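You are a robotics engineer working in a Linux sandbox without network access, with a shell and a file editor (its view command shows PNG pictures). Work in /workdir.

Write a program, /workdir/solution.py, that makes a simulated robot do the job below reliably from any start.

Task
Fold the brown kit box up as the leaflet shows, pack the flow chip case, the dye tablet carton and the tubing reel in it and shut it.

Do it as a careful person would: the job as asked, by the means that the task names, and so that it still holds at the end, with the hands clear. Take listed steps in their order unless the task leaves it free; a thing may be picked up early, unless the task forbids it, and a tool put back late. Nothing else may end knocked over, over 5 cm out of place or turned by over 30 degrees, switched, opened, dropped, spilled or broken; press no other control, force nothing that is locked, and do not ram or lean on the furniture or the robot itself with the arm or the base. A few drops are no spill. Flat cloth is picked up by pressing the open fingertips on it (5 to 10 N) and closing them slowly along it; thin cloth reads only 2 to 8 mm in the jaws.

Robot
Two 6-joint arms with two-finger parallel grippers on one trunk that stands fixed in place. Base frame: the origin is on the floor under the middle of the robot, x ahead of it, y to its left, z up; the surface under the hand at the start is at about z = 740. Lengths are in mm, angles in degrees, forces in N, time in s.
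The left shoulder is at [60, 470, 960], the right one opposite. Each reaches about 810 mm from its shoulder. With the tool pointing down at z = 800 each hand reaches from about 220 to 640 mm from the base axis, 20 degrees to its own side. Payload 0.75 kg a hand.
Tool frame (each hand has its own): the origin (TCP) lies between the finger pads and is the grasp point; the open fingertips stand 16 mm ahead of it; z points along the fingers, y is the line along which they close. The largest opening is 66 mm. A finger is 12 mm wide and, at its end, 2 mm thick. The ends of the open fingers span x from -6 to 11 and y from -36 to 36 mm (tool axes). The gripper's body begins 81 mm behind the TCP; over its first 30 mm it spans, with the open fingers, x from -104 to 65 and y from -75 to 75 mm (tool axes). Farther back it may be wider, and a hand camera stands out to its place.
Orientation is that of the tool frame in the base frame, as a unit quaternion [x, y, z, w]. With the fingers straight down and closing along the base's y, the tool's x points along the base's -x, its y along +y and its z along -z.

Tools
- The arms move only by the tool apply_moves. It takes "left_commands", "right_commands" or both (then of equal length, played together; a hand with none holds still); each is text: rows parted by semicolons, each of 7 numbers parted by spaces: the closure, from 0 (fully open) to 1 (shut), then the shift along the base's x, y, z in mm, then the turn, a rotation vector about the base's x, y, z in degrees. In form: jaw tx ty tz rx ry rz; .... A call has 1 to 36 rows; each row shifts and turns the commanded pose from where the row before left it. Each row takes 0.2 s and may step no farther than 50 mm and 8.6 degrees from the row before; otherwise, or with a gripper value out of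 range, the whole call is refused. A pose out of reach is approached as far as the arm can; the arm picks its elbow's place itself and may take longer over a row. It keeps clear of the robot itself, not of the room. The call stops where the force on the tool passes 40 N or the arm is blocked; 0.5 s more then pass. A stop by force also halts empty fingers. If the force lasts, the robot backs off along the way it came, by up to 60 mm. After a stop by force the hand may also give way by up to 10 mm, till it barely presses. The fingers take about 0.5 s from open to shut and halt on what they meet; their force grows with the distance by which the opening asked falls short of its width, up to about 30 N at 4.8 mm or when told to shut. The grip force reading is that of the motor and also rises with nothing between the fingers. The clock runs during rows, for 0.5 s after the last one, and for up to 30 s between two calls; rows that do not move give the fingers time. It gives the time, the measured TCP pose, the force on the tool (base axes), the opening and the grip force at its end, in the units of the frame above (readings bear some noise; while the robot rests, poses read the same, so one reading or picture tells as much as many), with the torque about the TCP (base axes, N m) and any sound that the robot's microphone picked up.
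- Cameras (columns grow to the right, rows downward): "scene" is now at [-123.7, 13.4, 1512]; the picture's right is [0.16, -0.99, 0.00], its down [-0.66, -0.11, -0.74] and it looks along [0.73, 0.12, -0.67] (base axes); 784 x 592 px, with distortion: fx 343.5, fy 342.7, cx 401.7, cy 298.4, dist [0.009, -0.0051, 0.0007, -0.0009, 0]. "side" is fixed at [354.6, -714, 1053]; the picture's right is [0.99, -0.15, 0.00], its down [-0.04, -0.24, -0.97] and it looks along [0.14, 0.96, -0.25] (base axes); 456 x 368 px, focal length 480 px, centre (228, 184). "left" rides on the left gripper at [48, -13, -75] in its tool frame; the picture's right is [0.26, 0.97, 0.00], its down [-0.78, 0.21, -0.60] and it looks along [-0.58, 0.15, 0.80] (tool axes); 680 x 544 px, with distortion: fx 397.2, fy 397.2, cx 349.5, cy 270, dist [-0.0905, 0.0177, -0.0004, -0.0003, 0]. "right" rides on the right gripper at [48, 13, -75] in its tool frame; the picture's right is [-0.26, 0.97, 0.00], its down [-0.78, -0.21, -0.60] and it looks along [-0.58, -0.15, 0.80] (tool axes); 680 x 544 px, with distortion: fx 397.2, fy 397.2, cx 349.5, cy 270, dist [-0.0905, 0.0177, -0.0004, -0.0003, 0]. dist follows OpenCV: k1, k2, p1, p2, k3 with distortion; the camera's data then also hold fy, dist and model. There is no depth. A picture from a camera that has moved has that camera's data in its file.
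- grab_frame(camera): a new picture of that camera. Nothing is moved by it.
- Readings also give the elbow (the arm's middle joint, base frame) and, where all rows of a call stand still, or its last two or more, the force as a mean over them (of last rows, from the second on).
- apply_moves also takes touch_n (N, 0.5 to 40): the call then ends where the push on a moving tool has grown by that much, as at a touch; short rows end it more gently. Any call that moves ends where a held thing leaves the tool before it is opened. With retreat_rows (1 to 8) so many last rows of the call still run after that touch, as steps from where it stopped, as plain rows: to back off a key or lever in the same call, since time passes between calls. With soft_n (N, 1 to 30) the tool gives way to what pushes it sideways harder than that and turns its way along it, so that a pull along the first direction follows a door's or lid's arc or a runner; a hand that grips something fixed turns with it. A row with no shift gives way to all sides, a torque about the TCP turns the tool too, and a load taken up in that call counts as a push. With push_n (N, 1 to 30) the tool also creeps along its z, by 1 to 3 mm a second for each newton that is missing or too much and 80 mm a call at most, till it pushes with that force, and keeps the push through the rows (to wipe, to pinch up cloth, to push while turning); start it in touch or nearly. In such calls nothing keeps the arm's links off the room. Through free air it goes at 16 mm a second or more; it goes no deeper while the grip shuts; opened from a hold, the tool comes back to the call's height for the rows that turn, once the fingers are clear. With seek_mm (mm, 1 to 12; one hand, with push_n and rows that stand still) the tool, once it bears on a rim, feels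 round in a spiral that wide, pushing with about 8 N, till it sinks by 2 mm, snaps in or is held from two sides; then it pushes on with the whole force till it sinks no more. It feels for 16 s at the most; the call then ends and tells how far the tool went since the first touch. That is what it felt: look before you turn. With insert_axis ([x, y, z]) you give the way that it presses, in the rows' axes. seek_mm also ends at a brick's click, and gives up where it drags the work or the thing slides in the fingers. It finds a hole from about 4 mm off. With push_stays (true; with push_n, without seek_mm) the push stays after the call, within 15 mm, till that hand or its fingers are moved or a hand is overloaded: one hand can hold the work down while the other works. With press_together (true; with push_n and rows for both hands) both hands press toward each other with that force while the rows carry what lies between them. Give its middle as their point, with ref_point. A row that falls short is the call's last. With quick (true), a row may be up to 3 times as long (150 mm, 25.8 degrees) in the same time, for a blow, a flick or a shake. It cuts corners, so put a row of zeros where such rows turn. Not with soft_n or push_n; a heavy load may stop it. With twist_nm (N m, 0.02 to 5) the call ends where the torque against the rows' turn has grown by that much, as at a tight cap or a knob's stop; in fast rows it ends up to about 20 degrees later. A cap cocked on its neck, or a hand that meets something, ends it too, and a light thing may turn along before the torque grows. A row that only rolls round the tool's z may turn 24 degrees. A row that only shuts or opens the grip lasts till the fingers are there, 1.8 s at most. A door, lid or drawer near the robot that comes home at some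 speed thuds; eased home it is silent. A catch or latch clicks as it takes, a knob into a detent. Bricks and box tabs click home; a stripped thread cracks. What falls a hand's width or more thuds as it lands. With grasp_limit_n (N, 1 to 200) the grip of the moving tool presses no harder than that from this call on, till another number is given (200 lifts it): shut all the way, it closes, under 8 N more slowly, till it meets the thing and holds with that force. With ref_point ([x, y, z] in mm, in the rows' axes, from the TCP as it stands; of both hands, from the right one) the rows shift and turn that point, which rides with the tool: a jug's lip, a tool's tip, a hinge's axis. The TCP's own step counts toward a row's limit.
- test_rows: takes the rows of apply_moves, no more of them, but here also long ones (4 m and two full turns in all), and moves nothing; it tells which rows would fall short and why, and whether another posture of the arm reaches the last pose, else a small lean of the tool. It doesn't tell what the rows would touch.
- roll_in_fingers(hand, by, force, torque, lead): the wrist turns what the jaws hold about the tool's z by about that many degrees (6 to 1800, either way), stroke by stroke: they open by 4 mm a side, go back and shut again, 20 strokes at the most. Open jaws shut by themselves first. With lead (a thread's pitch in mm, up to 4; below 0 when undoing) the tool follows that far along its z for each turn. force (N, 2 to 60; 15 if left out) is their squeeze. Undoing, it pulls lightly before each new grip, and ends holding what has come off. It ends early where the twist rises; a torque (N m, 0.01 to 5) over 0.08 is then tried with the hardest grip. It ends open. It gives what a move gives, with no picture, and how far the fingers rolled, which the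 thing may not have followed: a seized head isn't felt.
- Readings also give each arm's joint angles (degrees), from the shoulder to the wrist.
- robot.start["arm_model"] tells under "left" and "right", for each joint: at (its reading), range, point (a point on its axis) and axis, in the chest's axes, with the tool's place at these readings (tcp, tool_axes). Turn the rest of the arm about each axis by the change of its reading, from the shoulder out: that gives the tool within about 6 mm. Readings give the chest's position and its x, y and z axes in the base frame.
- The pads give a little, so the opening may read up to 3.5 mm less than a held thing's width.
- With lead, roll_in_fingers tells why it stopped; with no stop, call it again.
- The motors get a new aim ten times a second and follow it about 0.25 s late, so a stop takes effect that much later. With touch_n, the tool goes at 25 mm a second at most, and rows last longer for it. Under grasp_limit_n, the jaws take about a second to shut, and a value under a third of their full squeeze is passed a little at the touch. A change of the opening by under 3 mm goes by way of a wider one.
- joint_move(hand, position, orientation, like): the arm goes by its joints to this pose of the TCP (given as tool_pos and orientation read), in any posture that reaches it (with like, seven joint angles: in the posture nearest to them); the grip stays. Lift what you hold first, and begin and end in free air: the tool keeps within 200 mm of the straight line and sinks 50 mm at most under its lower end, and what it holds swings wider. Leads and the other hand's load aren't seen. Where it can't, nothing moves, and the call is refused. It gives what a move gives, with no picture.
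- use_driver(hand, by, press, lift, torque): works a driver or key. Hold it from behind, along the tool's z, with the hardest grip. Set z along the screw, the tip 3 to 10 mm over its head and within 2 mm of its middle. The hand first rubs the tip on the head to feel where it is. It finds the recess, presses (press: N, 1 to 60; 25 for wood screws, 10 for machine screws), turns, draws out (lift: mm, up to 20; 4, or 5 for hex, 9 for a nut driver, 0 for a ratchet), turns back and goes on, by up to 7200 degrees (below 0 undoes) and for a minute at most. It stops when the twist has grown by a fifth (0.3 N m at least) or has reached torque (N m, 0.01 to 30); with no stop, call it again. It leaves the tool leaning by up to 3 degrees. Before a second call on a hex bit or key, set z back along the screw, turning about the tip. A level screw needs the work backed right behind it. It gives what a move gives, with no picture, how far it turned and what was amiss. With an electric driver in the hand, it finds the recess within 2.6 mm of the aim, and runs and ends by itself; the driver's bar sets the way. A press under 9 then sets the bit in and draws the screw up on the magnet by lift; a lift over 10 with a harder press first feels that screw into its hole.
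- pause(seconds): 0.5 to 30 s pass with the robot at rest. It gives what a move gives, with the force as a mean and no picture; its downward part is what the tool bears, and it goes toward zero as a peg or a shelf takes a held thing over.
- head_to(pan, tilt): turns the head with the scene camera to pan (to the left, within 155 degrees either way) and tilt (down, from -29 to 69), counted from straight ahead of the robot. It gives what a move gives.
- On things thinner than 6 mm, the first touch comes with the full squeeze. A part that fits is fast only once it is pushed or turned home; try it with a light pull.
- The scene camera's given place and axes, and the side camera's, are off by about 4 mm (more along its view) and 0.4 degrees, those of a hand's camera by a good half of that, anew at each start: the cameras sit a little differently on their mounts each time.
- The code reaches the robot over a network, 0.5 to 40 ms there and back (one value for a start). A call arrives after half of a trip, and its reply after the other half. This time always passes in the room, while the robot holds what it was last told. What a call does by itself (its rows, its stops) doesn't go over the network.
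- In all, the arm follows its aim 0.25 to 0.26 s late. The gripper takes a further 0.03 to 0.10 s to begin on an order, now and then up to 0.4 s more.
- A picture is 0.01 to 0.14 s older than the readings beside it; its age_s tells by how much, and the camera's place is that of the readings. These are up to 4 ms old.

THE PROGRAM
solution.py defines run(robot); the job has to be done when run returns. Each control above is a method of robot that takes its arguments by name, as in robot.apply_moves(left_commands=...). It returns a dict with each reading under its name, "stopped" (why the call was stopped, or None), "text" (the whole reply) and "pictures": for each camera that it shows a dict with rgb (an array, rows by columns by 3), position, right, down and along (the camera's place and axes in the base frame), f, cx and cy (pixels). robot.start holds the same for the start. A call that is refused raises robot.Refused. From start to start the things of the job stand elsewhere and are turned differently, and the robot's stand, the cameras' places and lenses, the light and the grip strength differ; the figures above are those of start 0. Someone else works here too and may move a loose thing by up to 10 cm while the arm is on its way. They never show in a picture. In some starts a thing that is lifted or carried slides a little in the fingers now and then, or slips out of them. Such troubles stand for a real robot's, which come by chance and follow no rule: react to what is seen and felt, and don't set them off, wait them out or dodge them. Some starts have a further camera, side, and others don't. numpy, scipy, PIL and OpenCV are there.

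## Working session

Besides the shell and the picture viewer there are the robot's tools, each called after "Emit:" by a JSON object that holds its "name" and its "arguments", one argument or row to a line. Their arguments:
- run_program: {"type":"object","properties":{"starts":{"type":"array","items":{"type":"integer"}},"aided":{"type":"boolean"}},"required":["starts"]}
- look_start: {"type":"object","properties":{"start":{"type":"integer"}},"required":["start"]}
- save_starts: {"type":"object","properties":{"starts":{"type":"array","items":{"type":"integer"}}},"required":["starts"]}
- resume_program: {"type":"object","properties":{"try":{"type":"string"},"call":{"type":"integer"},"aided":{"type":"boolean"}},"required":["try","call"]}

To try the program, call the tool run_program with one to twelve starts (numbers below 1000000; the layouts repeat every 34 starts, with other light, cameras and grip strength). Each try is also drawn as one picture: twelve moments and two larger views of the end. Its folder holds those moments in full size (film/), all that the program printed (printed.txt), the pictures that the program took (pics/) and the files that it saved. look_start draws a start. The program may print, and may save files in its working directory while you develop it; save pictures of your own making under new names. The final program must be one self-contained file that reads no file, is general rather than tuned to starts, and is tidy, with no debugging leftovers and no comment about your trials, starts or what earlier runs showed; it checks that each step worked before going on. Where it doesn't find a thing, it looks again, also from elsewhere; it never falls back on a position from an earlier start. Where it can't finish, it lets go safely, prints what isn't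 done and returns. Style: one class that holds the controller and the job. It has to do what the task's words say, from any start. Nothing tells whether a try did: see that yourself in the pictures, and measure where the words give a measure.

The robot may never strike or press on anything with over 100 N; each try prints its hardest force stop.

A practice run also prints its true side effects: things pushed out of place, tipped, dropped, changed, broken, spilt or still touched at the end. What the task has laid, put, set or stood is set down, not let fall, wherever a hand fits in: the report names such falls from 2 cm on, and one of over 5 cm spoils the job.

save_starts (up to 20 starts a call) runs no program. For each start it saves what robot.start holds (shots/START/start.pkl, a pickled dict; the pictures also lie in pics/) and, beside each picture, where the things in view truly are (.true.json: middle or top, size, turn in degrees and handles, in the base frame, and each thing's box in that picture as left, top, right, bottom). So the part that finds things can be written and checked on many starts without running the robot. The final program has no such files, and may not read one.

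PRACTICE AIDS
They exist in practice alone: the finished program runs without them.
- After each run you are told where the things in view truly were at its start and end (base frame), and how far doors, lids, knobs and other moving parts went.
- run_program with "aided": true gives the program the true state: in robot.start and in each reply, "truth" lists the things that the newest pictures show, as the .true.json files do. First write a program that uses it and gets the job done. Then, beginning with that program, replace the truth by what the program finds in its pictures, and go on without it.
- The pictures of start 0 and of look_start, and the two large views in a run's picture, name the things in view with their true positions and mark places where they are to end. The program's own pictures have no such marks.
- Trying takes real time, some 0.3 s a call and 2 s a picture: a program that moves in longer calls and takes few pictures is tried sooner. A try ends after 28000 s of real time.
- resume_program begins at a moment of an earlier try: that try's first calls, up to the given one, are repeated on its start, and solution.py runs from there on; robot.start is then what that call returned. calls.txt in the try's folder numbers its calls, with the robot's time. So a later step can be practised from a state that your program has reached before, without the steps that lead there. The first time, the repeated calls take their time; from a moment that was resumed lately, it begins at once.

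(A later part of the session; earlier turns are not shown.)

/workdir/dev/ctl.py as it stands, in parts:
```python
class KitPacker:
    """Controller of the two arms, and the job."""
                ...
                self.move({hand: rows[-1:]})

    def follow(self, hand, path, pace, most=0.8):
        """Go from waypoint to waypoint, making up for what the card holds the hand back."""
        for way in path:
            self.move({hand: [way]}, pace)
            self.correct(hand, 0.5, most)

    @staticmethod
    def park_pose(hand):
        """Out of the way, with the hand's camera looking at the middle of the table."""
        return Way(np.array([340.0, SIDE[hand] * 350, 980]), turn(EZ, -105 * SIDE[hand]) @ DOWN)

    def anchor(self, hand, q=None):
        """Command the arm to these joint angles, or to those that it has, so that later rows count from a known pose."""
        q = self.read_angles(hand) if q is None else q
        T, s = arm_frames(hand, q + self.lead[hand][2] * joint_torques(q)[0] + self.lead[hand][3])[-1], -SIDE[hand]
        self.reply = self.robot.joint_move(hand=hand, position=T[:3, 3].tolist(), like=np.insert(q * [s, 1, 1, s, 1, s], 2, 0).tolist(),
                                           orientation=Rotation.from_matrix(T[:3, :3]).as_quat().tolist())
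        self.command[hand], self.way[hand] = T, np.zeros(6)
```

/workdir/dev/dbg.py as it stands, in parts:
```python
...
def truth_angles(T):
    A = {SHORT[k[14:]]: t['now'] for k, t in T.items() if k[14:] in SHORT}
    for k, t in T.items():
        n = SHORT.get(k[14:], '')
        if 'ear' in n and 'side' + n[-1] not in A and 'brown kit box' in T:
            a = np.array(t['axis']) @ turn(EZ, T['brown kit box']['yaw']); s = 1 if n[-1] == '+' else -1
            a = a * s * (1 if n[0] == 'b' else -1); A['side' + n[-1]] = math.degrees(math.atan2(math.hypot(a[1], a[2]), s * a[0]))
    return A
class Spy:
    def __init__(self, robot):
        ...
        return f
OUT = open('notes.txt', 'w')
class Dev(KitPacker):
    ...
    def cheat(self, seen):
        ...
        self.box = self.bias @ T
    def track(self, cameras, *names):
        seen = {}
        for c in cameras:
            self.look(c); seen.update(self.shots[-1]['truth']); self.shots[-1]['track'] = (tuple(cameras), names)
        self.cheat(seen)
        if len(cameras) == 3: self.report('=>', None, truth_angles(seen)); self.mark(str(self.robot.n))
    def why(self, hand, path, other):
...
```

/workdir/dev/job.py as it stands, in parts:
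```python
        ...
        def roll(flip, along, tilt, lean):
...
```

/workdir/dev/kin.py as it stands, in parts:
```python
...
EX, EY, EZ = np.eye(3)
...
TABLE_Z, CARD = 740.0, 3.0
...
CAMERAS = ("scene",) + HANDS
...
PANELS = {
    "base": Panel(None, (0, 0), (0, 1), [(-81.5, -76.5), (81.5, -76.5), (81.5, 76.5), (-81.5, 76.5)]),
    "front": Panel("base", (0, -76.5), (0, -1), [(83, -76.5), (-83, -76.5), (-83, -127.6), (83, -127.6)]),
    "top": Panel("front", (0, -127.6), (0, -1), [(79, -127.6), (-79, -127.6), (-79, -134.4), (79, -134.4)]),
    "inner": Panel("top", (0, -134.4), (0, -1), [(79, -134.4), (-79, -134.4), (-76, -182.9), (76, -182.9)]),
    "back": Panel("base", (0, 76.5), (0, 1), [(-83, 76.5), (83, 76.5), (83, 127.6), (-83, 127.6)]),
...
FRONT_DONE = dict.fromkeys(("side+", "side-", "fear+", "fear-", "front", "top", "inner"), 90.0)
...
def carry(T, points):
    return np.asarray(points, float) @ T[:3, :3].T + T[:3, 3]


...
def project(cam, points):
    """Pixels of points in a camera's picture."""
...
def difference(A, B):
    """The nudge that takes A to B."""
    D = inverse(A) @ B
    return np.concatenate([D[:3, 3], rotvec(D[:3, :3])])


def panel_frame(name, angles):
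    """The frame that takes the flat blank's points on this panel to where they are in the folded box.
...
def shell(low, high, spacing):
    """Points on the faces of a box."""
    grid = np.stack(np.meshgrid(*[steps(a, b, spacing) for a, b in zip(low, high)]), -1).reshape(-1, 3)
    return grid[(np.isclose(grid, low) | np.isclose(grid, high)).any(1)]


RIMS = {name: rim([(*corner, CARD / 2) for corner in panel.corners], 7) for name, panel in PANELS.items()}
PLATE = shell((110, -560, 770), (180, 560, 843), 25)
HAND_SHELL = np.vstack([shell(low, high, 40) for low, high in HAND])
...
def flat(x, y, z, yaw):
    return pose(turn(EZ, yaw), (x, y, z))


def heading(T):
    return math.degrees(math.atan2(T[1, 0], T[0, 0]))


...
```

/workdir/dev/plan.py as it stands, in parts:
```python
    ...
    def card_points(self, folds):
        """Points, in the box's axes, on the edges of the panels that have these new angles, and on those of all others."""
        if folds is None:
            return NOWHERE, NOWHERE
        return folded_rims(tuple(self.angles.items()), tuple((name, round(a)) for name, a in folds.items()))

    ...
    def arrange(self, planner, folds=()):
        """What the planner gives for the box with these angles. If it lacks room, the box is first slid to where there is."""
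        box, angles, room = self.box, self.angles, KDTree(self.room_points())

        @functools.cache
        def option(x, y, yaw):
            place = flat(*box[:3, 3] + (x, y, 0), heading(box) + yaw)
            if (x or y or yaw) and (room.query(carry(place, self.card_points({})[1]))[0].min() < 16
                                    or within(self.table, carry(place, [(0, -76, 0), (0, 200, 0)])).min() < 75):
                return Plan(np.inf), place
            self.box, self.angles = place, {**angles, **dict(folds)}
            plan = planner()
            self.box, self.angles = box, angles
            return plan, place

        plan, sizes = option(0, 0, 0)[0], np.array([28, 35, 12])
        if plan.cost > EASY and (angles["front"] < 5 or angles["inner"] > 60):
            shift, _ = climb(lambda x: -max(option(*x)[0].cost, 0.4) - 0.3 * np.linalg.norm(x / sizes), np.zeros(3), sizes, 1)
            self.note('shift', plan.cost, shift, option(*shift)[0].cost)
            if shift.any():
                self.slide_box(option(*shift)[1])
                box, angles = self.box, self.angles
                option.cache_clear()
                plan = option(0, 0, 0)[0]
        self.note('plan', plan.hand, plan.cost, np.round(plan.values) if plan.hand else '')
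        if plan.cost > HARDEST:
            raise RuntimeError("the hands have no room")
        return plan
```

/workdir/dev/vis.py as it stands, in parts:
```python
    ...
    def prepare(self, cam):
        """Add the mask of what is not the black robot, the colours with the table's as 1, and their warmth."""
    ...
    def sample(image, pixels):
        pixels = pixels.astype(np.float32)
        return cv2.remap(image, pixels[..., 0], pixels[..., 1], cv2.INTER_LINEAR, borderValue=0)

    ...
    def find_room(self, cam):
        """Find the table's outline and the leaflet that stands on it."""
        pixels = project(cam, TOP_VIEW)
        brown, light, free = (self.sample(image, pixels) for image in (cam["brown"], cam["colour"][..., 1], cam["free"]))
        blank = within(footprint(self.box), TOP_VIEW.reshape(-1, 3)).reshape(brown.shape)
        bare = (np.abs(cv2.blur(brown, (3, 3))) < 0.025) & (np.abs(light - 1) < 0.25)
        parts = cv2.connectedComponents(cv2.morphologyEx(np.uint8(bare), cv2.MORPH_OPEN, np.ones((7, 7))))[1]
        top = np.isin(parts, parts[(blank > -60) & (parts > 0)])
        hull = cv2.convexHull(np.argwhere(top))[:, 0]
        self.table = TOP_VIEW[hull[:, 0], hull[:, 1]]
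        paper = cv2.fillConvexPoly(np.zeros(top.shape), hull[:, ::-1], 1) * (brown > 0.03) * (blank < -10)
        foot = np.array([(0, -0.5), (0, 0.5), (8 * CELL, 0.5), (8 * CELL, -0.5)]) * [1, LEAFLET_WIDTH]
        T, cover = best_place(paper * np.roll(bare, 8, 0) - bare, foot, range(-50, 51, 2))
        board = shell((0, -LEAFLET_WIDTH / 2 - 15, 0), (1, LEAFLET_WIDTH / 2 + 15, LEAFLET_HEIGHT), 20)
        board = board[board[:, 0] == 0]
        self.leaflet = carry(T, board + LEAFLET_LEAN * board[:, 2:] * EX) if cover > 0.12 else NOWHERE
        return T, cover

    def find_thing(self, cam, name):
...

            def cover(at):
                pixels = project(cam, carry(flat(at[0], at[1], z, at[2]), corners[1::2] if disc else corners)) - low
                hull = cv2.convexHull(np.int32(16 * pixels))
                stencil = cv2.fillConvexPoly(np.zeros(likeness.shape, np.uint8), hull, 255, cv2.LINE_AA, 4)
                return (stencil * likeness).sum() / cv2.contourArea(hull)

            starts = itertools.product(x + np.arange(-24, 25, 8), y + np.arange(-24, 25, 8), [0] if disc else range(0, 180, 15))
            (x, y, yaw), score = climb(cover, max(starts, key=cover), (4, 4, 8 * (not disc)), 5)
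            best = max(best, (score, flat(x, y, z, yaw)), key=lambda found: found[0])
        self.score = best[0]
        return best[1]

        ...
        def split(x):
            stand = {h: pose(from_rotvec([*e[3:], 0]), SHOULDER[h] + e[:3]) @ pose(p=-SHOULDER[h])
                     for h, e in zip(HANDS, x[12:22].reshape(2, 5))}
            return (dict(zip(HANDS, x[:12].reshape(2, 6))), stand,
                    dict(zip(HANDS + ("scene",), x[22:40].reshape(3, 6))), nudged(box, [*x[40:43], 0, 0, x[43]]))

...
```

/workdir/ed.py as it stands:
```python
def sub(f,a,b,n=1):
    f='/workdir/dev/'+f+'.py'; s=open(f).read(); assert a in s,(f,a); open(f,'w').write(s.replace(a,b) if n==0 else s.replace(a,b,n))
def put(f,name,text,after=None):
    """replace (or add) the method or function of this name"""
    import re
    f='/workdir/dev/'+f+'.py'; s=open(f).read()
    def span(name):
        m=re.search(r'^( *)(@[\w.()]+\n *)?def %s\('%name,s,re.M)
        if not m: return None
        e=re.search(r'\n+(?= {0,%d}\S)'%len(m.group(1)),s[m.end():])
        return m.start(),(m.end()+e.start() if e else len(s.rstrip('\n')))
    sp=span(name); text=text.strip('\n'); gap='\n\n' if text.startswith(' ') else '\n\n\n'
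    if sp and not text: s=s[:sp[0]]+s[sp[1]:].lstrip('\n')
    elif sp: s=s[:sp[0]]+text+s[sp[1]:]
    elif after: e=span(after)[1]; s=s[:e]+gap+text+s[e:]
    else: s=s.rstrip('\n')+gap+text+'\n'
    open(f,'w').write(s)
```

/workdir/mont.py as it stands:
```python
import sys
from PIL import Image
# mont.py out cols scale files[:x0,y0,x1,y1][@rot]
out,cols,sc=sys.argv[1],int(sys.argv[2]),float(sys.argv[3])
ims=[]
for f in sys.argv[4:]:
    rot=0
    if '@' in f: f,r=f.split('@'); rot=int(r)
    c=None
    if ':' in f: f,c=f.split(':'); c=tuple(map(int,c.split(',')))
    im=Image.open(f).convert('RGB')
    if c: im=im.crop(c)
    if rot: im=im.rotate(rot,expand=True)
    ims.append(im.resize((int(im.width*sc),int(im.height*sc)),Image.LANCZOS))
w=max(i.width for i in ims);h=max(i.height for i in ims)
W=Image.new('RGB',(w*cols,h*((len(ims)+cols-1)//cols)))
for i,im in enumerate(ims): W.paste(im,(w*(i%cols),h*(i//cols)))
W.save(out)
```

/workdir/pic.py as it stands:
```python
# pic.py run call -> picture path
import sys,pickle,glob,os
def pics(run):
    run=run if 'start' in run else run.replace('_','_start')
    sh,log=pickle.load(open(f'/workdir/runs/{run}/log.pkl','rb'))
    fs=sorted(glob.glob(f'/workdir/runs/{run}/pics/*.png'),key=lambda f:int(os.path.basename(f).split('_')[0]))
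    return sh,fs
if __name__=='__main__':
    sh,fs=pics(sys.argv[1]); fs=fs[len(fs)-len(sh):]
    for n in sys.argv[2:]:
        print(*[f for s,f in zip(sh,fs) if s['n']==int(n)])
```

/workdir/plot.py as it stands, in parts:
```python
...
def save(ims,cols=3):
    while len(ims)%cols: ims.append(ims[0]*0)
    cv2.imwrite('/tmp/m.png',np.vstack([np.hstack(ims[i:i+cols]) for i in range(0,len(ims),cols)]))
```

View /tmp/m.png

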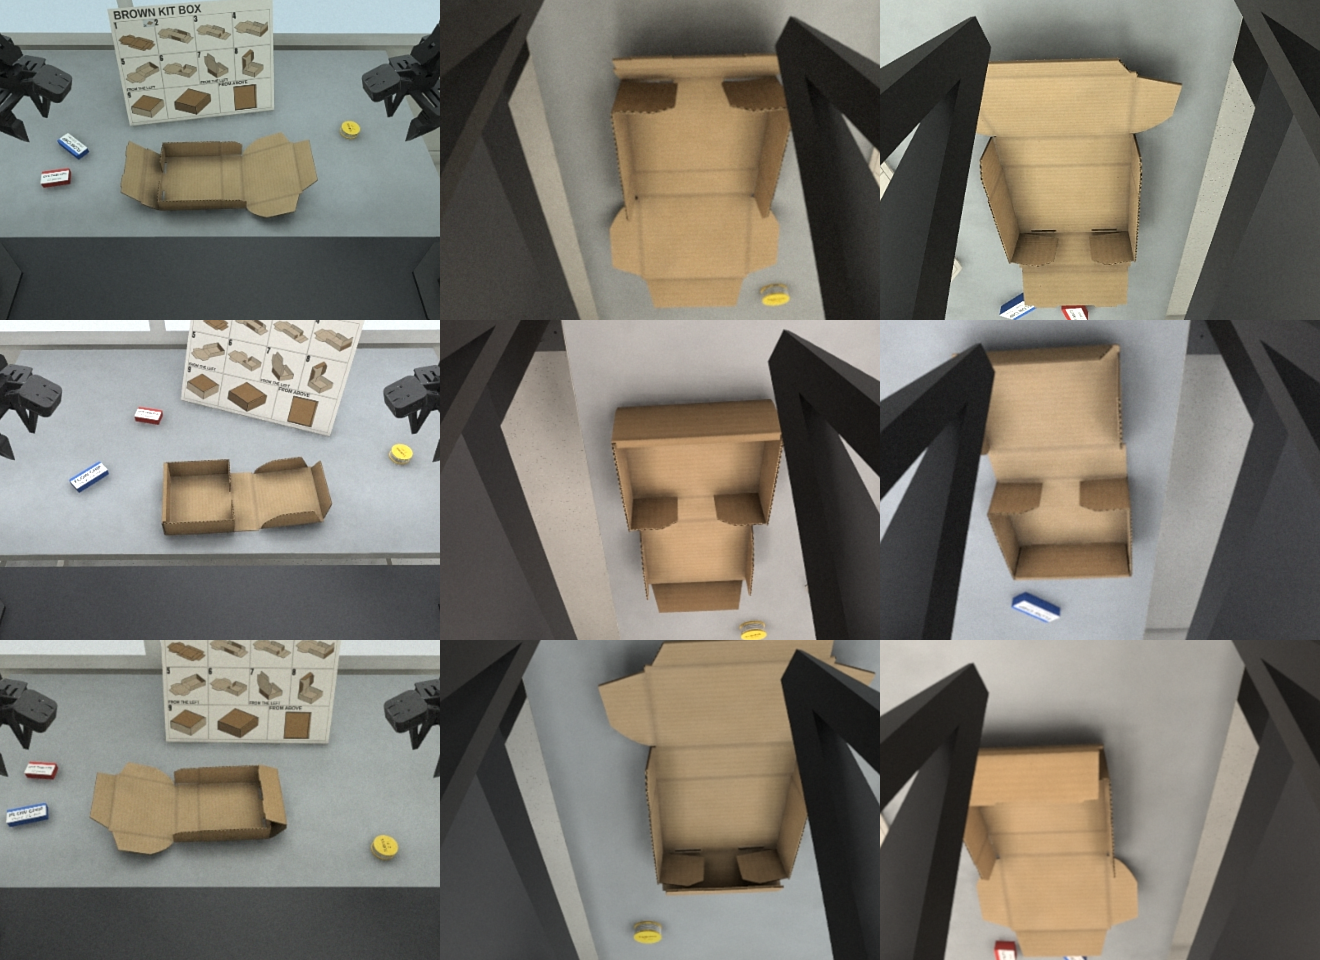

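```bash
cd /workdir
cat > p.py <<'P'
from ed import *
sub('kin','''PLATE = shell(''','''SLABS = np.array([[(*panel.corners[k % len(panel.corners)], z, 1) for k in range(6) for z in (0, CARD)] for panel in PANELS.values()])
EDGES = np.array([(k, *(a + b) / 2, 1, *b, 1) for k, points in enumerate(RIMS.values())
                  for a, b in zip(points[::2], points[1::2])], np.float32)
PANEL_MAP = np.array([cv2.fillPoly(np.zeros((512, 512), np.uint8), [np.int32(np.add(panel.corners, 192.5))], 1) for panel in PANELS.values()])
PLATE = shell(''')
put('kin','climb','''
def climb(score, x, moves, rounds):
    """The nearby values with the best score, found by these moves, which are halved from round to round."""
    x, best = np.array(x, float), score(x)
    for k in range(rounds):
        for _ in range(6):
            before = best
            for step in np.vstack([moves, -moves]) / 2 ** k:
                while (value := score(x + step)) > best:
                    x, best = x + step, value
            if best == before:
                break
    return x, best
''')
sub('vis','(4, 4, 8 * (not disc)), 5)','np.diag([4, 4, 8 * (not disc)]), 5)')
sub('plan','np.zeros(3), sizes, 1)','np.zeros(3), np.diag(sizes), 1)')
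put('vis','card_view','''
    def card_view(self, cam, margin):
        """The part of a picture round the box, with maps of card (1) against table (-1) and of the edges on the card."""
        points = self.card_points({})[1]
        pixels = project(cam, carry(self.box, np.vstack([points[::4] + margin * way for way in (EX, -EX, EY, -EY, EZ)])))
        low, high = np.clip([pixels.min(0), pixels.max(0)], [[0], [9]], [[500], [999]]).astype(int)
        crop = np.s_[low[1]:high[1], low[0]:high[0]]
        brown = cam["brown"][crop]
        card = cv2.dilate(np.clip((brown - TH) / 0.08, -1, 1), np.ones((3, 3)))
        near = cv2.dilate(np.uint8(card > 0.5), np.ones((5, 5)))
        label = cv2.dilate(np.uint8(brown < -0.12), np.ones((9, 9)))
        dy, dx = np.gradient(np.log(cam["colour"][crop].sum(-1)))
        edges = cv2.GaussianBlur(np.dstack([dy * dy, -2 * dx * dy, dx * dx]) / (dx * dx + dy * dy + GR ** 2)[..., None], (0, 0), 1)
        return dict(cam, cx=cam["cx"] - low[0], cy=cam["cy"] - low[1], card=card * ((cam["free"][crop] | near) > label),
                    edges=np.float32((edges - [BASE, 0, BASE]) * near[..., None]))
''')
put('vis','agreement','''
    @staticmethod
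    def agreement(views, box, angles):
        """How much card the box covers in these views, how well its visible edges lie on edges, and its area, in pixels."""
        frames = box @ np.array([panel_frame(name, angles) for name in PANELS])
        slabs = SLABS @ frames.transpose(0, 2, 1)
        ends = EDGES[:, 1:].reshape(-1, 2, 4) @ frames[EDGES[:, 0].astype(int)].transpose(0, 2, 1)
        unfolded = np.linalg.inv(frames)[:, :3] + np.outer([192.5, 192.5, -CARD / 2], [0, 0, 0, 1])
        middles, total = unfolded @ ends[:, 0].T, np.zeros(3)
        for cam in views:
            stencil = np.zeros(cam["card"].shape, np.uint8)
            for corners in np.int32(16 * project(cam, slabs[..., :3])):
                cv2.fillConvexPoly(stencil, cv2.convexHull(corners), 1, shift=4)
            eye = unfolded @ cam["T"][:, 3:]
            share = eye[:, 2] / (eye[:, 2] - middles[:, 2] + 1e-9)
            panel, edge = np.nonzero((share > 0) & (share < 0.994))
            u, v = np.clip(eye[panel, :2, 0] + share[panel, edge, None] * (middles[panel, :2, edge] - eye[panel, :2, 0]), 0, 511).astype(int).T
            pixels = project(cam, np.delete(ends, edge[PANEL_MAP[panel, v, u] > 0], 0)[..., :3])
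            x, y = (pixels[:, 1] - pixels[:, 0]).T
            along = np.column_stack([x * x, x * y, y * y]) / (np.hypot(x, y)[:, None] + 1e-9)
            area = cv2.countNonZero(stencil)
            total += np.multiply([area * cv2.mean(cam["card"], stencil)[0], EW * np.sum(along * KitPacker.sample(cam["edges"], pixels[None, :, 0])), area],
                                 SW if cam["name"] == "scene" else 1)
        return total
''')
put('vis','track','''
    def track(self, cameras, *names):
        """Fit the box's place and the angles of its creases to new pictures; the named creases may stand at any angle."""
        pictures = [self.look(camera) for camera in cameras]
        self.fit_box([self.card_view(cam, 60) for cam in pictures], names, len(cameras) == 3)
''')
put('vis','fit_box','''
    def fit_box(self, views, names, others):
        """Fit the box to these views, and give how much of what it covers is card."""
        fixed = FRONT_DONE if self.angles["front"] > 80 and "front" not in names else ()
        free = list(names) + [name for name in PANELS if others and self.angles[name] and name not in (*names, *fixed)]
        expected = np.array([*self.box[:2, 3], heading(self.box)] + [self.angles[name] for name in free])

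        def state(x):
            return flat(x[0], x[1], self.box[2, 3], x[2]), {**self.angles, **dict(zip(free, x[3:]))}

        def score(x):
            self.evals += 1
            return self.agreement(views, *state(x))[:2].sum() - PRIOR * np.log1p(((x - expected)[3:] / 4) ** 2).sum()

        moves = np.diag([4.0, 4.0, 2.0] + [6.0] * len(free))
        x = climb(score, expected, 2 * moves[:3], 3)[0]
        if names:
            guesses = [np.concatenate([x[:3], angles, x[3 + len(angles):]])
                       for angles in itertools.product(range(0, 121, 4 if len(names) == 1 else 10), repeat=min(len(names), 2))]
            x = max([x] + guesses, key=score)
        moves = np.vstack([moves] + [moves[3] - move for move in moves[4:3 + len(names)]])
        self.box, self.angles = state(climb(score, x, moves, 4)[0])
        card, _, area = self.agreement(views, self.box, self.angles)
        self.score = card / area
        return self.score
''')
P
python3 p.py; cat > t13.py <<'P'
# offline tracker test: t13.py runs... (env P="TH=.." overrides, V=1 verbose, S=step)
import sys,os,time,pickle,numpy as np,multiprocessing as mp
from PIL import Image
from pic import pics
src=''.join(open('/workdir/dev/'+f+'.py').read() for f in ('kin','ctl','vis','plan','job','main','dbg')).replace("open('notes.txt', 'w')","None"); exec(compile(src,'src','exec'))
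cv2.setNumThreads(1)
TH,GR,BASE,EW,SW,PRIOR=.14,.03,.25,8,2,12
exec(os.environ.get('P',''))
GROUP={'back':('back','lid'),'lid':('back','lid','flap'),'front':('front','inner','top'),'flap':('flap','lid','back')}
class D(Dev):
    def __init__(s,st): s.__dict__.update(pickle.loads(pickle.dumps(st))); s.evals=0
    def note(s,*a): pass
    def look(s,n): return s.prepare(dict(s.cams[n][0],rgb=np.array(Image.open(s.cams[n][1]).convert('RGB'))))
def cases(run):
    sh,fs=pics(run); fs=fs[len(fs)-len(sh):]; i=0
    while i<len(sh):
        if 'track' in sh[i]:
            k=len(sh[i]['track'][0]); yield run,sh[i:i+k],fs[i:i+k]; i+=k
        else: i+=1
def one(c):
    run,sh,fs=c; cams,names=sh[0]['track']; seen={}
    if len(names)==1 and len(cams)==3: names=GROUP.get(names[0],names)
    for s in sh: seen.update(s['truth'])
    t=D(sh[0]['state']); t.robot=type('R',(),{'truth':seen}); t.cheat(seen); A=truth_angles(seen)
    d=D(sh[0]['state']); d.cams={s['name']:(s,f) for s,f in zip(sh,fs)}; t0=time.process_time(); before=dict(d.angles); b0=difference(t.box,d.box)[[0,1,5]]
    exec(os.environ.get('PRE',''))
    KitPacker.track(d,cams,*names)
    e={k:d.angles[k]-v for k,v in A.items()}
    if 'top' in e and 'inner' in e: e['inner']+=e.pop('top')
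    else: e.pop('top',0); e.pop('inner',0)
    return run,sh[-1]['n'],len(cams),names,difference(t.box,d.box)[[0,1,5]],e,A,d.score,d.evals,time.process_time()-t0,b0
if __name__=='__main__':
    cs=[c for r in sys.argv[1:] for c in cases(r.split(':')[0]) if ':' not in r or c[1][-1]['n'] in map(int,r.split(':')[1].split(','))][::int(os.environ.get('S',1))]
    cs=[c for c in cs if len(c[1])==int(os.environ.get('K',len(c[1])))]
    R=mp.Pool(2).map(one,cs,1); lim=float(os.environ.get('L',6))
    for run,n,k,names,p,e,A,sc,ev,t,b0 in R:
        bad={a:'%d%+d'%(A[a],v) for a,v in e.items() if abs(v)>lim*(2 if a=='inner' else 1)}
        if os.environ.get('V') or bad or np.abs(p*[1,1,2]).max()>lim/2: print(run,n,k,names[:1],p.round(1),bad,'sc %.2f'%sc,'from',b0.round())
    for k in (2,3):
        P=np.array([r[4] for r in R if r[2]==k])
        if len(P): print(k,'cams n',len(P),'pose mean',P.mean(0),'rms',np.sqrt((P**2).mean(0)),'evals %d t %.1f'%tuple(np.mean([r[8:10] for r in R if r[2]==k],0)),'min score %.2f'%min(r[7] for r in R if r[2]==k))
    print(' '.join('%s %+.1f~%.1f'%(a,np.median(v),np.percentile(np.abs(v),90)) for a in PANELS if len(v:=[r[5][a] for r in R if r[2]==3 and a in r[5] and abs(r[6][a])>5 and a in r[3]])))
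P
export OMP_NUM_THREADS=1; time python3 t13.py 048_19
```

```text
048_19 107 3 ('back',) [-0.6 -1.  -0.1] {'flap': '1+9', 'lid': '33-7'} sc 0.93 from [-0. -0.  0.]
048_19 127 3 ('side+',) [ 0.1 -0.6 -0.1] {'wing+': '0-6'} sc 0.92 from [ 4. -1.  1.]
048_19 134 2 () [-0.3 -5.  -0. ] {} sc 0.77 from [-0.  0. -0.]
048_19 156 3 ('back',) [-0.5 -1.5  0.1] {'lid': '33-8'} sc 0.92 from [-1. -5. -1.]
048_19 181 2 () [ 0.1 -3.1 -0.1] {} sc 0.92 from [ 0. -0. -0.]
048_19 358 3 ('front',) [-0.5 -0.8 -0.1] {'inner': '1+16', 'front': '43-7'} sc 0.96 from [2. 1. 0.]
048_19 390 3 ('front',) [ 0.2 -1.6  0. ] {'front': '51+7'} sc 0.95 from [ 2. -2.  0.]
048_19 434 3 ('front',) [0.3 0.3 0.1] {'flap': '16+11', 'fear+': '89+9', 'fear-': '89+10', 'wing-': '0+7'} sc 0.95 from [0. 0. 0.]
048_19 521 3 ('back',) [ -0.3 -12.4  -0.1] {} sc 0.91 from [  1. -13.  -1.]
048_19 571 3 ('wing+',) [0.1 0.  0.2] {'bear+': '93-8'} sc 0.93 from [0. 0. 0.]
048_19 613 3 ('flap',) [-0.7  0.4 -0.3] {'lid': '17-7'} sc 0.95 from [ 0.  0. -0.]
048_19 652 3 ('wing+',) [-0.4  0.8 -0.1] {'lid': '8-6'} sc 0.96 from [-0. -1. -0.]
048_19 687 3 ('wing-',) [-0.3  0.6 -0.2] {'lid': '8-7'} sc 0.98 from [ 3. -2.  1.]
048_19 741 3 ('back',) [-0.4  0.5  0.2] {'bear+': '101-13'} sc 0.91 from [ 6.  1. -2.]
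2 cams n 50 pose mean [-0.46 -0.05 -0.03] rms [0.57 1.1  0.1 ] evals 63 t 0.4 min score 0.72
3 cams n 28 pose mean [-0.32 -0.39 -0.04] rms [0.45 2.48 0.13] evals 382 t 1.8 min score 0.88
front -0.2~7.6 inner +9.5~9.5 back +1.5~2.9 lid -4.0~7.9 flap +2.4~3.5 side+ +0.1~0.3 side- -0.5~1.3 fear+ +0.6~0.6 fear- -0.8~0.8 wing+ +1.1~1.7 wing- -0.7~1.5
real	0m40.230s
user	1m13.023s
sys	0m1.194s
```

```bash
cd /workdir && cat > t14.py <<'P'
# overlay: t14.py run call [zoom] -> /tmp/m.png (green truth, red fit) on card map (M=1) or rgb
import sys; from t13 import *
c=[c for c in cases(sys.argv[1]) if c[1][-1]['n']==int(sys.argv[2])][0]; Z=float((sys.argv+[1.5])[3])
run,sh,fs=c; cams,names=sh[0]['track']; seen={}
if len(names)==1 and len(cams)==3: names=GROUP.get(names[0],names)
for s in sh: seen.update(s['truth'])
t=D(sh[0]['state']); t.robot=type('R',(),{'truth':seen})
if seen: t.cheat(seen)
d=D(sh[0]['state']); d.cams={s['name']:(s,f) for s,f in zip(sh,fs)}; KitPacker.track(d,cams,*names); ims=[]
for n in cams:
    cam=d.look(n); v=d.card_view(cam,15); x,y=int(round(cam['cx']-v['cx'])),int(round(cam['cy']-v['cy'])); h,w=v['card'].shape; z=Z*(2 if n=='scene' else 1)
    im=cam['rgb'][y:y+h,x:x+w] if not os.environ.get('M') else np.uint8(np.dstack([v['card']*50+90]*2+[np.clip(v['edges'][...,0]+v['edges'][...,2]+.5,0,1)*250]))
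    im=cv2.resize(im,None,fx=z,fy=z,interpolation=cv2.INTER_CUBIC)
    for o,col in ((t,(0,255,0)),(d,(255,0,0))):
        for k,p in PANELS.items(): cv2.polylines(im,[np.int32(16*((project(v,carry(o.box@panel_frame(k,o.angles),[(*q,1.5) for q in p.corners]))+.5)*z-.5))],True,col,1,cv2.LINE_AA,4)
    ims.append(im)
H=max(i.shape[0] for i in ims); Image.fromarray(np.hstack([np.pad(i,((0,H-i.shape[0]),(0,0),(0,0))) for i in ims])).save('/tmp/m.png'); print({k:round(v) for k,v in d.angles.items() if v})
P
M=1 python3 t14.py 048_19 107 1.2
```

```text
{'top': 1, 'inner': -1, 'back': 4, 'lid': 26, 'flap': 11, 'side-': 1, 'bear+': 2, 'bear-': 2, 'wing-': 2}
```

View /tmp/m.png

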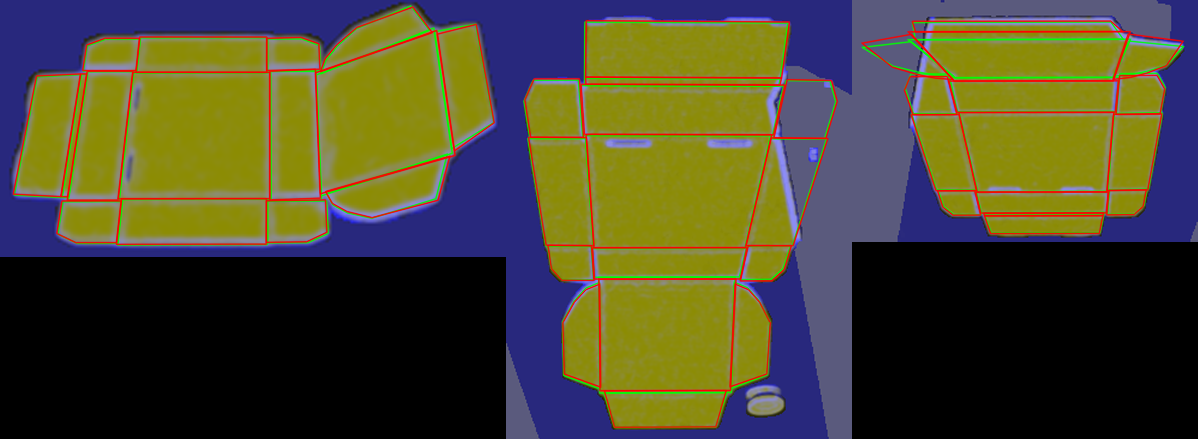

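```bash
cd /workdir && cat > p.py <<'P'
from ed import *
sub('vis','card = cv2.dilate(np.clip((brown - TH) / 0.08, -1, 1), np.ones((3, 3)))','card = np.clip((brown - TH) / 0.08, -1, 1)')
sub('vis','np.ones((5, 5)))\n        label','np.ones((7, 7)))\n        label')
sub('vis','np.log(cam["colour"][crop].sum(-1))','np.log(cam["colour"][crop][..., 2])')
sub('vis','[moves[3] - move for move in moves[4:3 + len(names)]]','[moves[k] * a - moves[k + 1] * b for k in range(3, 2 + len(names)) for a, b in ((1, 1.25), (0.5, 2))]')
sub('dbg','''    return A
''','''    if 'back' not in A and 'brown kit box lid' in T and T['brown kit box']['tilt'] < 2: A['back'] = math.degrees(math.asin(min(1, (T['brown kit box lid']['pivot'][2] - 741.5) / 51.1)))
    return A
''')
P
python3 p.py; export OMP_NUM_THREADS=1; for P in "TH=.12;GR=.04" "TH=.10;GR=.04;EW=16" "TH=.14;GR=.04;EW=4" ; do echo $P; P=$P K=3 L=7 python3 t13.py 048_19 048_5 | cut -c1-220; done
```

```text
TH=.12;GR=.04
048_19 127 3 ('side+',) [-0.4 -0.3 -0.1] {'wing+': '0-8', 'wing-': '0-7'} sc 0.91 from [ 4. -1.  1.]
048_19 358 3 ('front',) [-0.5 -0.7 -0.1] {'inner': '1+17'} sc 0.94 from [2. 1. 0.]
048_19 390 3 ('front',) [ 0.2 -1.6  0.3] {'fear-': '88+9'} sc 0.93 from [ 2. -2.  0.]
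048_19 434 3 ('front',) [-0.7  0.4  0.1] {'flap': '16+12', 'fear-': '89+8'} sc 0.94 from [0. 0. 0.]
048_19 550 3 ('wing+',) [-0.5  0.9  0.1] {'bear+': '93-7'} sc 0.90 from [-1.  0.  0.]
048_19 571 3 ('wing+',) [0.1 0.  0.2] {'bear+': '93-8'} sc 0.90 from [0. 0. 0.]
048_19 592 3 ('wing-',) [-0.3  0.6 -0.1] {'bear+': '93-8'} sc 0.91 from [-0. -1. -0.]
048_19 613 3 ('flap',) [-0.7  0.4 -0.3] {'lid': '17-7'} sc 0.92 from [ 0.  0. -0.]
048_5 144 3 ('side+',) [ 0.5  1.1 -0.1] {'flap': '1-8'} sc 0.87 from [9. 0. 2.]
048_5 194 3 ('side-',) [ 0.5  0.9 -0.1] {'flap': '2-11'} sc 0.90 from [-22.   3.  -6.]
048_5 215 3 ('side-',) [0.5 0.3 0. ] {'flap': '2-11', 'wing+': '0-12', 'wing-': '0-8'} sc 0.91 from [-4. -0. -1.]
048_5 601 3 ('back',) [0.5 1.1 0.1] {'flap': '2+7'} sc 0.87 from [ 1.  0. -0.]
048_5 652 3 ('wing-',) [0.2 1.7 0.1] {'flap': '2-9'} sc 0.89 from [ 0. -0. -0.]
048_5 712 3 ('wing+',) [ 0.6  1.5 -0. ] {'lid': '7-7'} sc 0.90 from [-0.  0. -0.]
048_5 785 3 ('flap',) [ 0.3  2.  -0. ] {'lid': '7+12', 'back': '0-9'} sc 0.92 from [ 0. -0. -0.]
048_5 815 3 () [-0.   1.8  0.1] {'flap': '66+98'} sc 0.84 from [-0.  2.  0.]
048_5 970 3 ('back',) [ 0.3 16.7 -0.9] {'flap': '72+47'} sc 0.66 from [ 4. 89.  1.]
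3 cams n 63 pose mean [-0.07  0.84 -0.01] rms [0.48 2.32 0.17] evals 384 t 1.9 min score 0.66
front +0.3~6.8 inner +8.8~9.1 back +1.2~3.1 lid -1.2~6.5 flap +0.8~16.9 side+ +0.3~0.5 side- +0.0~1.0 fear+ +0.9~1.1 fear- +2.8~3.1 wing+ +2.4~3.2 wing- +2.4~2.9
TH=.10;GR=.04;EW=16
048_19 358 3 ('front',) [-0.5 -0.7 -0.1] {'inner': '1+16', 'front': '43-8'} sc 0.95 from [2. 1. 0.]
048_19 390 3 ('front',) [ 0.7 -1.6  0.3] {'front': '51+7', 'fear-': '88+9'} sc 0.94 from [ 2. -2.  0.]
048_19 434 3 ('front',) [0.3 0.3 0.1] {'flap': '16+12', 'wing-': '0+8'} sc 0.94 from [0. 0. 0.]
048_19 529 3 () [-0.4  0.1 -0.1] {'bear+': '93-7'} sc 0.91 from [ 1.  1. -0.]
048_19 571 3 ('wing+',) [0.1 0.  0.2] {'bear+': '93-8'} sc 0.91 from [0. 0. 0.]
048_19 613 3 ('flap',) [-0.2  0.4 -0.3] {'lid': '17-7'} sc 0.93 from [ 0.  0. -0.]
048_5 194 3 ('side-',) [ 1.   0.9 -0.1] {'flap': '2-11'} sc 0.91 from [-22.   3.  -6.]
048_5 215 3 ('side-',) [0.5 0.3 0. ] {'flap': '2-8', 'wing+': '0-9'} sc 0.92 from [-4. -0. -1.]
048_5 513 3 ('front',) [ 0.3  1.5 -0. ] {'fear-': '89+7'} sc 0.93 from [-1.  1. -0.]
048_5 601 3 ('back',) [0.5 1.1 0.1] {'flap': '2+7'} sc 0.88 from [ 1.  0. -0.]
048_5 712 3 ('wing+',) [ 0.6  1.5 -0. ] {'lid': '7-7'} sc 0.91 from [-0.  0. -0.]
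048_5 785 3 ('flap',) [ 0.7  1.4 -0. ] {'lid': '7+9'} sc 0.93 from [ 0. -0. -0.]
048_5 815 3 () [0.5 1.7 0.1] {'flap': '66+99'} sc 0.85 from [-0.  2.  0.]
048_5 970 3 ('back',) [ 0.7 21.7 -0.9] {'flap': '72+43', 'bear-': '103+9'} sc 0.67 from [ 4. 89.  1.]
3 cams n 63 pose mean [ 0.21  0.85 -0.02] rms [0.55 2.89 0.17] evals 381 t 1.8 min score 0.67
front +0.3~7.9 inner +8.8~9.1 back +2.7~3.4 lid -2.4~6.9 flap -0.0~16.4 side+ +0.3~0.7 side- -0.6~1.3 fear+ +1.6~2.4 fear- +2.8~3.1 wing+ +1.9~3.3 wing- +0.2~1.6
TH=.14;GR=.04;EW=4
048_19 127 3 ('side+',) [-0.9 -0.8 -0.1] {'lid': '22-7'} sc 0.89 from [ 4. -1.  1.]
048_19 358 3 ('front',) [-1.5 -0.7 -0.1] {'inner': '1+17'} sc 0.93 from [2. 1. 0.]
048_19 434 3 ('front',) [-0.7  0.4  0.1] {'flap': '16+12', 'fear-': '89+7'} sc 0.93 from [0. 0. 0.]
048_19 529 3 () [-0.3  1.6  0.2] {'flap': '16+11', 'wing+': '0+8'} sc 0.89 from [ 1.  1. -0.]
048_19 550 3 ('wing+',) [-0.4  1.9  0.1] {'bear+': '93-7'} sc 0.88 from [-1.  0.  0.]
048_19 571 3 ('wing+',) [0.1 0.  0.2] {'bear+': '93-8'} sc 0.88 from [0. 0. 0.]
048_19 613 3 ('flap',) [-0.7  0.4 -0.3] {'lid': '17-7'} sc 0.91 from [ 0.  0. -0.]
048_19 741 3 ('back',) [-0.4  0.5 -0. ] {'bear+': '101-13'} sc 0.86 from [ 6.  1. -2.]
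048_5 144 3 ('side+',) [0.5 0.6 0.1] {'flap': '1-8'} sc 0.79 from [9. 0. 2.]
048_5 194 3 ('side-',) [-0.   0.9 -0.1] {'flap': '2-12', 'wing-': '0-7'} sc 0.82 from [-22.   3.  -6.]
048_5 215 3 ('side-',) [0.  0.8 0.3] {'flap': '2+15', 'lid': '14-9'} sc 0.84 from [-4. -0. -1.]
048_5 513 3 ('front',) [-0.7  1.5 -0.3] {'fear+': '89+9'} sc 0.88 from [-1.  1. -0.]
048_5 631 3 ('wing+',) [-0.1  2.1 -0.1] {'flap': '2+9'} sc 0.85 from [ 0.  0. -0.]
048_5 652 3 ('wing-',) [ 0.3  2.7 -0.2] {'flap': '2-8'} sc 0.88 from [ 0. -0. -0.]
048_5 750 3 ('wing-',) [0.5 1.3 0.2] {'lid': '7-7'} sc 0.89 from [-0. -1. -0.]
048_5 815 3 () [0.1 2.8 0.1] {'flap': '66+195', 'wing-': '93+67', 'back': '12+16'} sc 0.84 from [-0.  2.  0.]
048_5 970 3 ('back',) [-0.4 14.3  0.1] {'flap': '72+15'} sc 0.65 from [ 4. 89.  1.]
3 cams n 63 pose mean [-0.33  0.97 -0.01] rms [0.6  2.17 0.14] evals 387 t 1.7 min score 0.65
front +0.5~6.6 inner +8.4~8.5 back -0.1~1.8 lid +0.8~3.6 flap +2.2~9.4 side+ +0.7~1.7 side- +0.3~1.5 fear+ +0.9~1.1 fear- +3.5~4.4 wing+ +2.4~3.2 wing- +3.1~3.9
```

```bash
cd /workdir && export P="TH=.11;GR=.04;EW=10"; python3 t14.py 048_5 712 1.2; cp /tmp/m.png /tmp/m1.png; M=1 python3 t14.py 048_5 815 1.2; cp /tmp/m.png /tmp/m2.png; python3 t14.py 048_19 358 1.2;  python3 mont.py /tmp/m.png 1 1 /tmp/m1.png /tmp/m2.png /tmp/m.png
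```

```text
{'front': 90, 'top': 82, 'inner': 97, 'back': 5, 'lid': 0, 'flap': 49, 'side+': 89, 'side-': 89, 'fear+': 90, 'fear-': 90, 'bear+': 92, 'bear-': 90, 'wing+': 96, 'wing-': 47}
{'front': 90, 'top': 82, 'inner': 97, 'back': 11, 'lid': 70, 'flap': 167, 'side+': 89, 'side-': 89, 'fear+': 90, 'fear-': 90, 'bear+': 103, 'bear-': 105, 'wing+': 97, 'wing-': 98}
{'front': 36, 'top': 1, 'inner': 19, 'back': 0, 'lid': 23, 'flap': 16, 'side+': 84, 'side-': 82, 'fear+': 92, 'fear-': 92, 'bear+': 0, 'bear-': -1, 'wing+': -1, 'wing-': -2}
```

View /tmp/m.png

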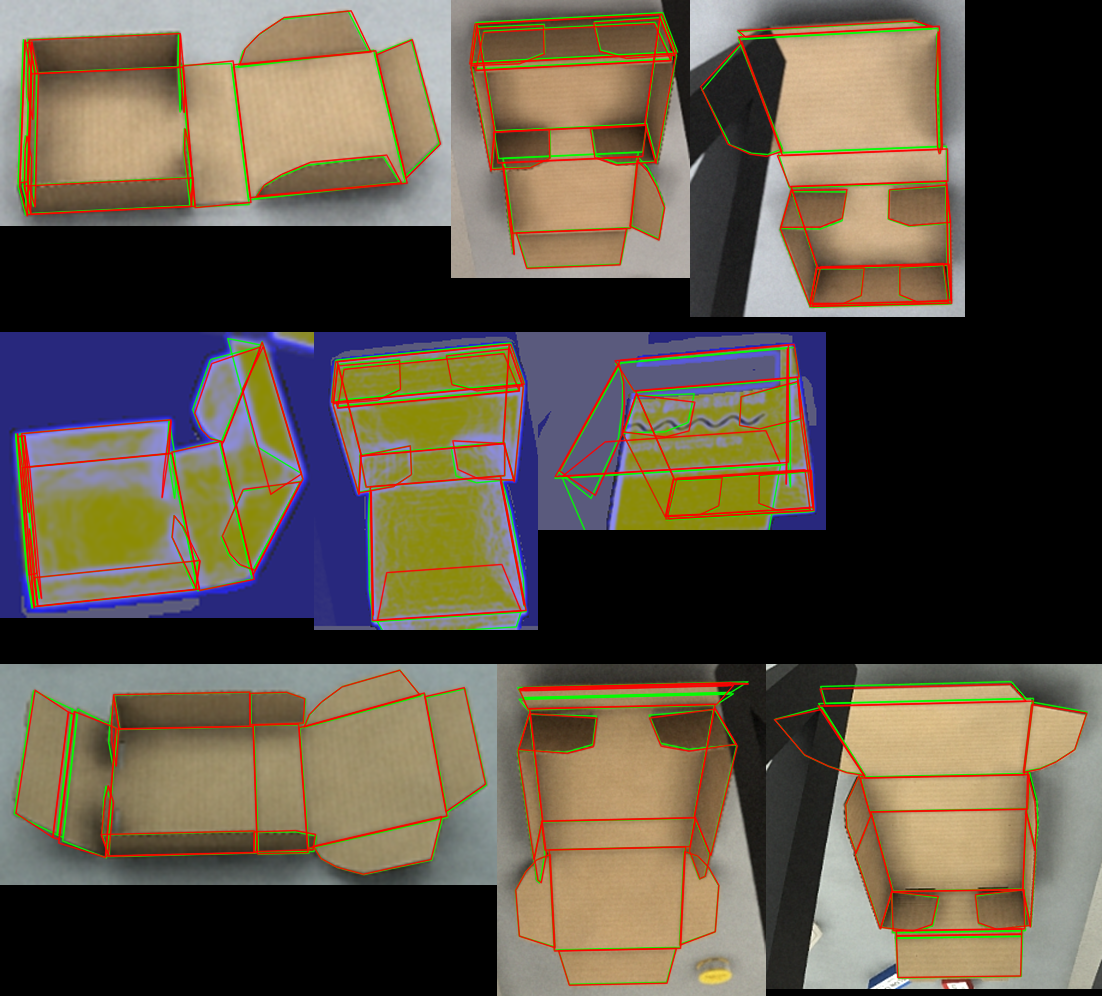

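```bash
cd /workdir && cat > p.py <<'P'
from ed import *
sub('kin','''EDGES = np.array([(k, *(a + b) / 2, 1, *b, 1) for k, points in enumerate(RIMS.values())
                  for a, b in zip(points[::2], points[1::2])], np.float32)''',
'''CUT_EDGES = np.array([(k, *(a + b) / 2, 1, *b, 1) for k, (name, points) in enumerate(RIMS.items())
                      for a, b in zip(points, np.roll(points, -1, 0))
                      if all(abs(((a + b)[:2] / 2 - panel.crease) @ panel.outward) > 1.5
                             for other, panel in PANELS.items() if name in (other, panel.parent))])''')
sub('vis','EDGES[','CUT_EDGES[',0)
sub('vis','''            area = cv2.countNonZero(stencil)
''','''            area = cv2.countNonZero(stencil)
''')
put('vis','fit_box','')
put('vis','track','''
    def track(self, cameras, *names):
        """Fit the box's place and the angles of its creases to new pictures; the named creases may stand at any angle."""
        pictures = [self.look(camera) for camera in cameras]
        locked = FRONT_DONE if self.angles["front"] > 80 else ()
        free = [*names] + [name for name in PANELS if cameras == CAMERAS and self.angles[name] > 5 and name not in (*names, *locked)]
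        expected = np.array([*self.box[:2, 3], heading(self.box)] + [self.angles[name] for name in free])
        moves = np.diag([4.0, 4.0, 2.0] + [6.0] * len(free))
        trades = [moves[k] * a - moves[k + 1] * b for k in range(3, 2 + len(names)) for a, b in ((1, 1.25), (0.5, 2))]

        def state(x):
            return flat(x[0], x[1], self.box[2, 3], x[2]), {**self.angles, **dict(zip(free, x[3:]))}

        def score(x):
            self.evals += 1
            named, others = np.split(((x - expected)[3:] / 4) ** 2, [len(names)])
            return self.agreement(views, *state(x))[:2].sum() - PRIOR * np.log1p(named).sum() - PRIOR2 * others.sum()

        views = [self.card_view(pictures[0], 130)]
        found = climb(score, expected, 4 * moves[:3], 3)[0]
        guesses = [found] + [expected] * int(np.abs(found - expected).max() > 4)
        views = [self.card_view(cam, 15 + 45 * bool(names) + np.abs(found - expected)[:3] @ [1, 1, 4]) for cam in pictures]
        scan = itertools.product(range(0, 111, 10 if names[1:] else 4), repeat=len(names[:2]))
        guesses += [np.concatenate([x[:3], angles, x[3 + len(angles):]]) for angles in scan for x in guesses]
        self.box, self.angles = state(climb(score, max(guesses, key=score), np.vstack([moves, *trades]), 4)[0])
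        card, _, area = self.agreement(views, self.box, self.angles)
        self.score = card / area
''')
P
python3 p.py; export OMP_NUM_THREADS=1; sed -i 's/^TH,GR.*/TH,GR,BASE,EW,SW,PRIOR,PRIOR2=.11,.04,.25,5,2,20,10/' t13.py; for P in "" ; do echo $P; P=$P L=7 python3 t13.py 048_19 048_5 048_7 048_13 047_8| cut -c1-220; done
```

```text
048_19 134 2 () [-0.8 -3.5 -0. ] {} sc 0.73 from [-0.  0. -0.]
048_19 390 3 ('front',) [ 0.2 -2.1  0.3] {'front': '51+8'} sc 0.93 from [ 2. -2.  0.]
048_19 434 3 ('front',) [-0.7  0.4  0.1] {'flap': '16+12'} sc 0.94 from [0. 0. 0.]
048_19 652 3 ('wing+',) [-0.9  0.9  0.9] {'flap': '44+20'} sc 0.94 from [-0. -1. -0.]
048_19 687 3 ('wing-',) [-0.3  0.1  0.6] {'flap': '44+18'} sc 0.96 from [ 3. -2.  1.]
048_5 150 2 () [ 0.4 -3.7  0.3] {} sc 0.74 from [ 0. -0.  0.]
048_5 604 2 () [-0.5 57.1 13.6] {'back': '1+36'} sc 0.38 from [-0. 13.  0.]
048_5 616 2 () [-0.4  3.9  0.1] {} sc 0.73 from [-0.  2.  0.]
048_5 673 3 ('flap',) [ 0.6 -0.6  0.1] {'lid': '16-17', 'back': '0+13'} sc 0.89 from [ 1. -1. -0.]
048_5 677 2 () [-0.2  4.1 -1.7] {} sc 0.67 from [0. 1. 0.]
048_5 712 3 ('wing+',) [0.7 2.5 1.2] {'flap': '45+9'} sc 0.89 from [-0.  0. -0.]
048_5 750 3 ('wing-',) [0.1 1.8 0.7] {'flap': '45+10'} sc 0.90 from [-0. -1. -0.]
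048_5 887 2 () [-1.1  0.6  0. ] {'bear-': '100-9'} sc 0.67 from [-0. -0.  0.]
048_5 922 3 ('back',) [-0.9  2.7  0.7] {'flap': '72+168', 'back': '14+21'} sc 0.73 from [12. 77.  1.]
048_5 925 2 () [-2.4 11.3  2.3] {'back': '14+75'} sc 0.64 from [ 1. 24. -2.]
048_5 970 3 ('back',) [  0.1 -18.9  -0.4] {} sc 0.73 from [ 4. 89.  1.]
048_7 290 3 () [ 1.  -0.9 -0.2] {'flap': '17+7'} sc 0.88 from [-2.  3.  2.]
048_13 145 2 () [ 0.1 -3.5 -0.1] {} sc 0.78 from [-0. -0. -0.]
048_13 148 2 () [ 0.4 -4.9 -0. ] {} sc 0.75 from [-0.  0. -0.]
048_13 191 3 ('side-',) [1.6 0.5 0.1] {'flap': '13+9'} sc 0.93 from [-22.   2.  -6.]
048_13 436 3 ('front',) [1.2 0.2 0.1] {'front': '51+7'} sc 0.94 from [ 0. -2.  0.]
048_13 570 3 ('wing+',) [0.9 3.4 0. ] {'flap': '13-8'} sc 0.90 from [ 8. 10. -0.]
048_13 573 2 () [ 9.  64.8 16.1] {'back': '-1+39'} sc 0.35 from [-0. 13.  0.]
048_13 622 3 ('wing-',) [ 1.7  2.6 -0.1] {'flap': '9-9'} sc 0.92 from [ 0.  0. -0.]
048_13 643 3 ('flap',) [1.2 1.4 0.2] {'lid': '17-7'} sc 0.92 from [ 0. -0. -0.]
048_13 647 2 () [ 0.2  8.  -1.2] {} sc 0.73 from [0. 1. 0.]
048_13 682 3 ('wing+',) [1.3 2.6 0.9] {'flap': '43+9'} sc 0.91 from [-0.  0.  0.]
048_13 721 3 ('wing-',) [0.7 2.3 0.3] {'flap': '43+9'} sc 0.92 from [-0. -0.  0.]
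048_13 784 3 () [1.  2.9 0.8] {'flap': '66+28', 'lid': '66-16', 'back': '12+16'} sc 0.88 from [-1.  1.  0.]
048_13 841 2 () [ 0.5  0.4 -0. ] {'bear-': '99-8'} sc 0.72 from [ 0. -0. -0.]
048_13 876 3 ('back',) [1.1 2.5 0.6] {'flap': '71+85', 'lid': '72-9', 'back': '10+20'} sc 0.74 from [12. 85.  3.]
048_13 880 2 () [-1.4 10.2 -1.1] {'back': '10+79'} sc 0.69 from [ 1. 26. -2.]
048_13 927 3 ('back',) [  1.3 -19.5   0.2] {} sc 0.75 from [ 4. 80.  1.]
2 cams n 196 pose mean [0.13 0.87 0.14] rms [0.96 6.4  1.52] evals 67 t 0.3 min score 0.35
3 cams n 136 pose mean [0.28 0.17 0.11] rms [0.76 2.58 0.26] evals 293 t 1.3 min score 0.73
front +0.8~7.1 inner -1.3~11.1 back -0.1~20.1 lid -0.5~6.7 flap +0.0~53.5 side+ +0.4~1.2 side- +0.8~1.5 fear+ +1.2~3.0 fear- +0.5~1.3 bear- -0.2~0.2 wing+ -1.9~6.6 wing- -1.3~4.1
```

```bash
cd /workdir && M=1 python3 t14.py 048_19 652 1.2; cp /tmp/m.png /tmp/m1.png; M=1 python3 t14.py 048_13 647 1.2; cp /tmp/m.png /tmp/m2.png; M=1 python3 t14.py 048_13 148 1.2;  python3 mont.py /tmp/m.png 1 1 /tmp/m1.png /tmp/m2.png /tmp/m.png
```

```text
{'front': 90, 'top': 83, 'inner': 96, 'back': -2, 'lid': 2, 'flap': 65, 'side+': 89, 'side-': 89, 'fear+': 90, 'fear-': 90, 'bear+': 95, 'bear-': 93, 'wing+': 87, 'wing-': 53}
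{'front': 90, 'top': 82, 'inner': 97, 'back': 5, 'lid': 17, 'flap': 44, 'side+': 89, 'side-': 89, 'fear+': 90, 'fear-': 90, 'bear+': 93, 'bear-': 91, 'wing+': 49, 'wing-': 49}
{'front': 0, 'inner': 0, 'back': -2, 'lid': 21, 'flap': 1, 'side+': 40, 'bear+': 0, 'bear-': 1, 'wing+': 0, 'wing-': 0}
```

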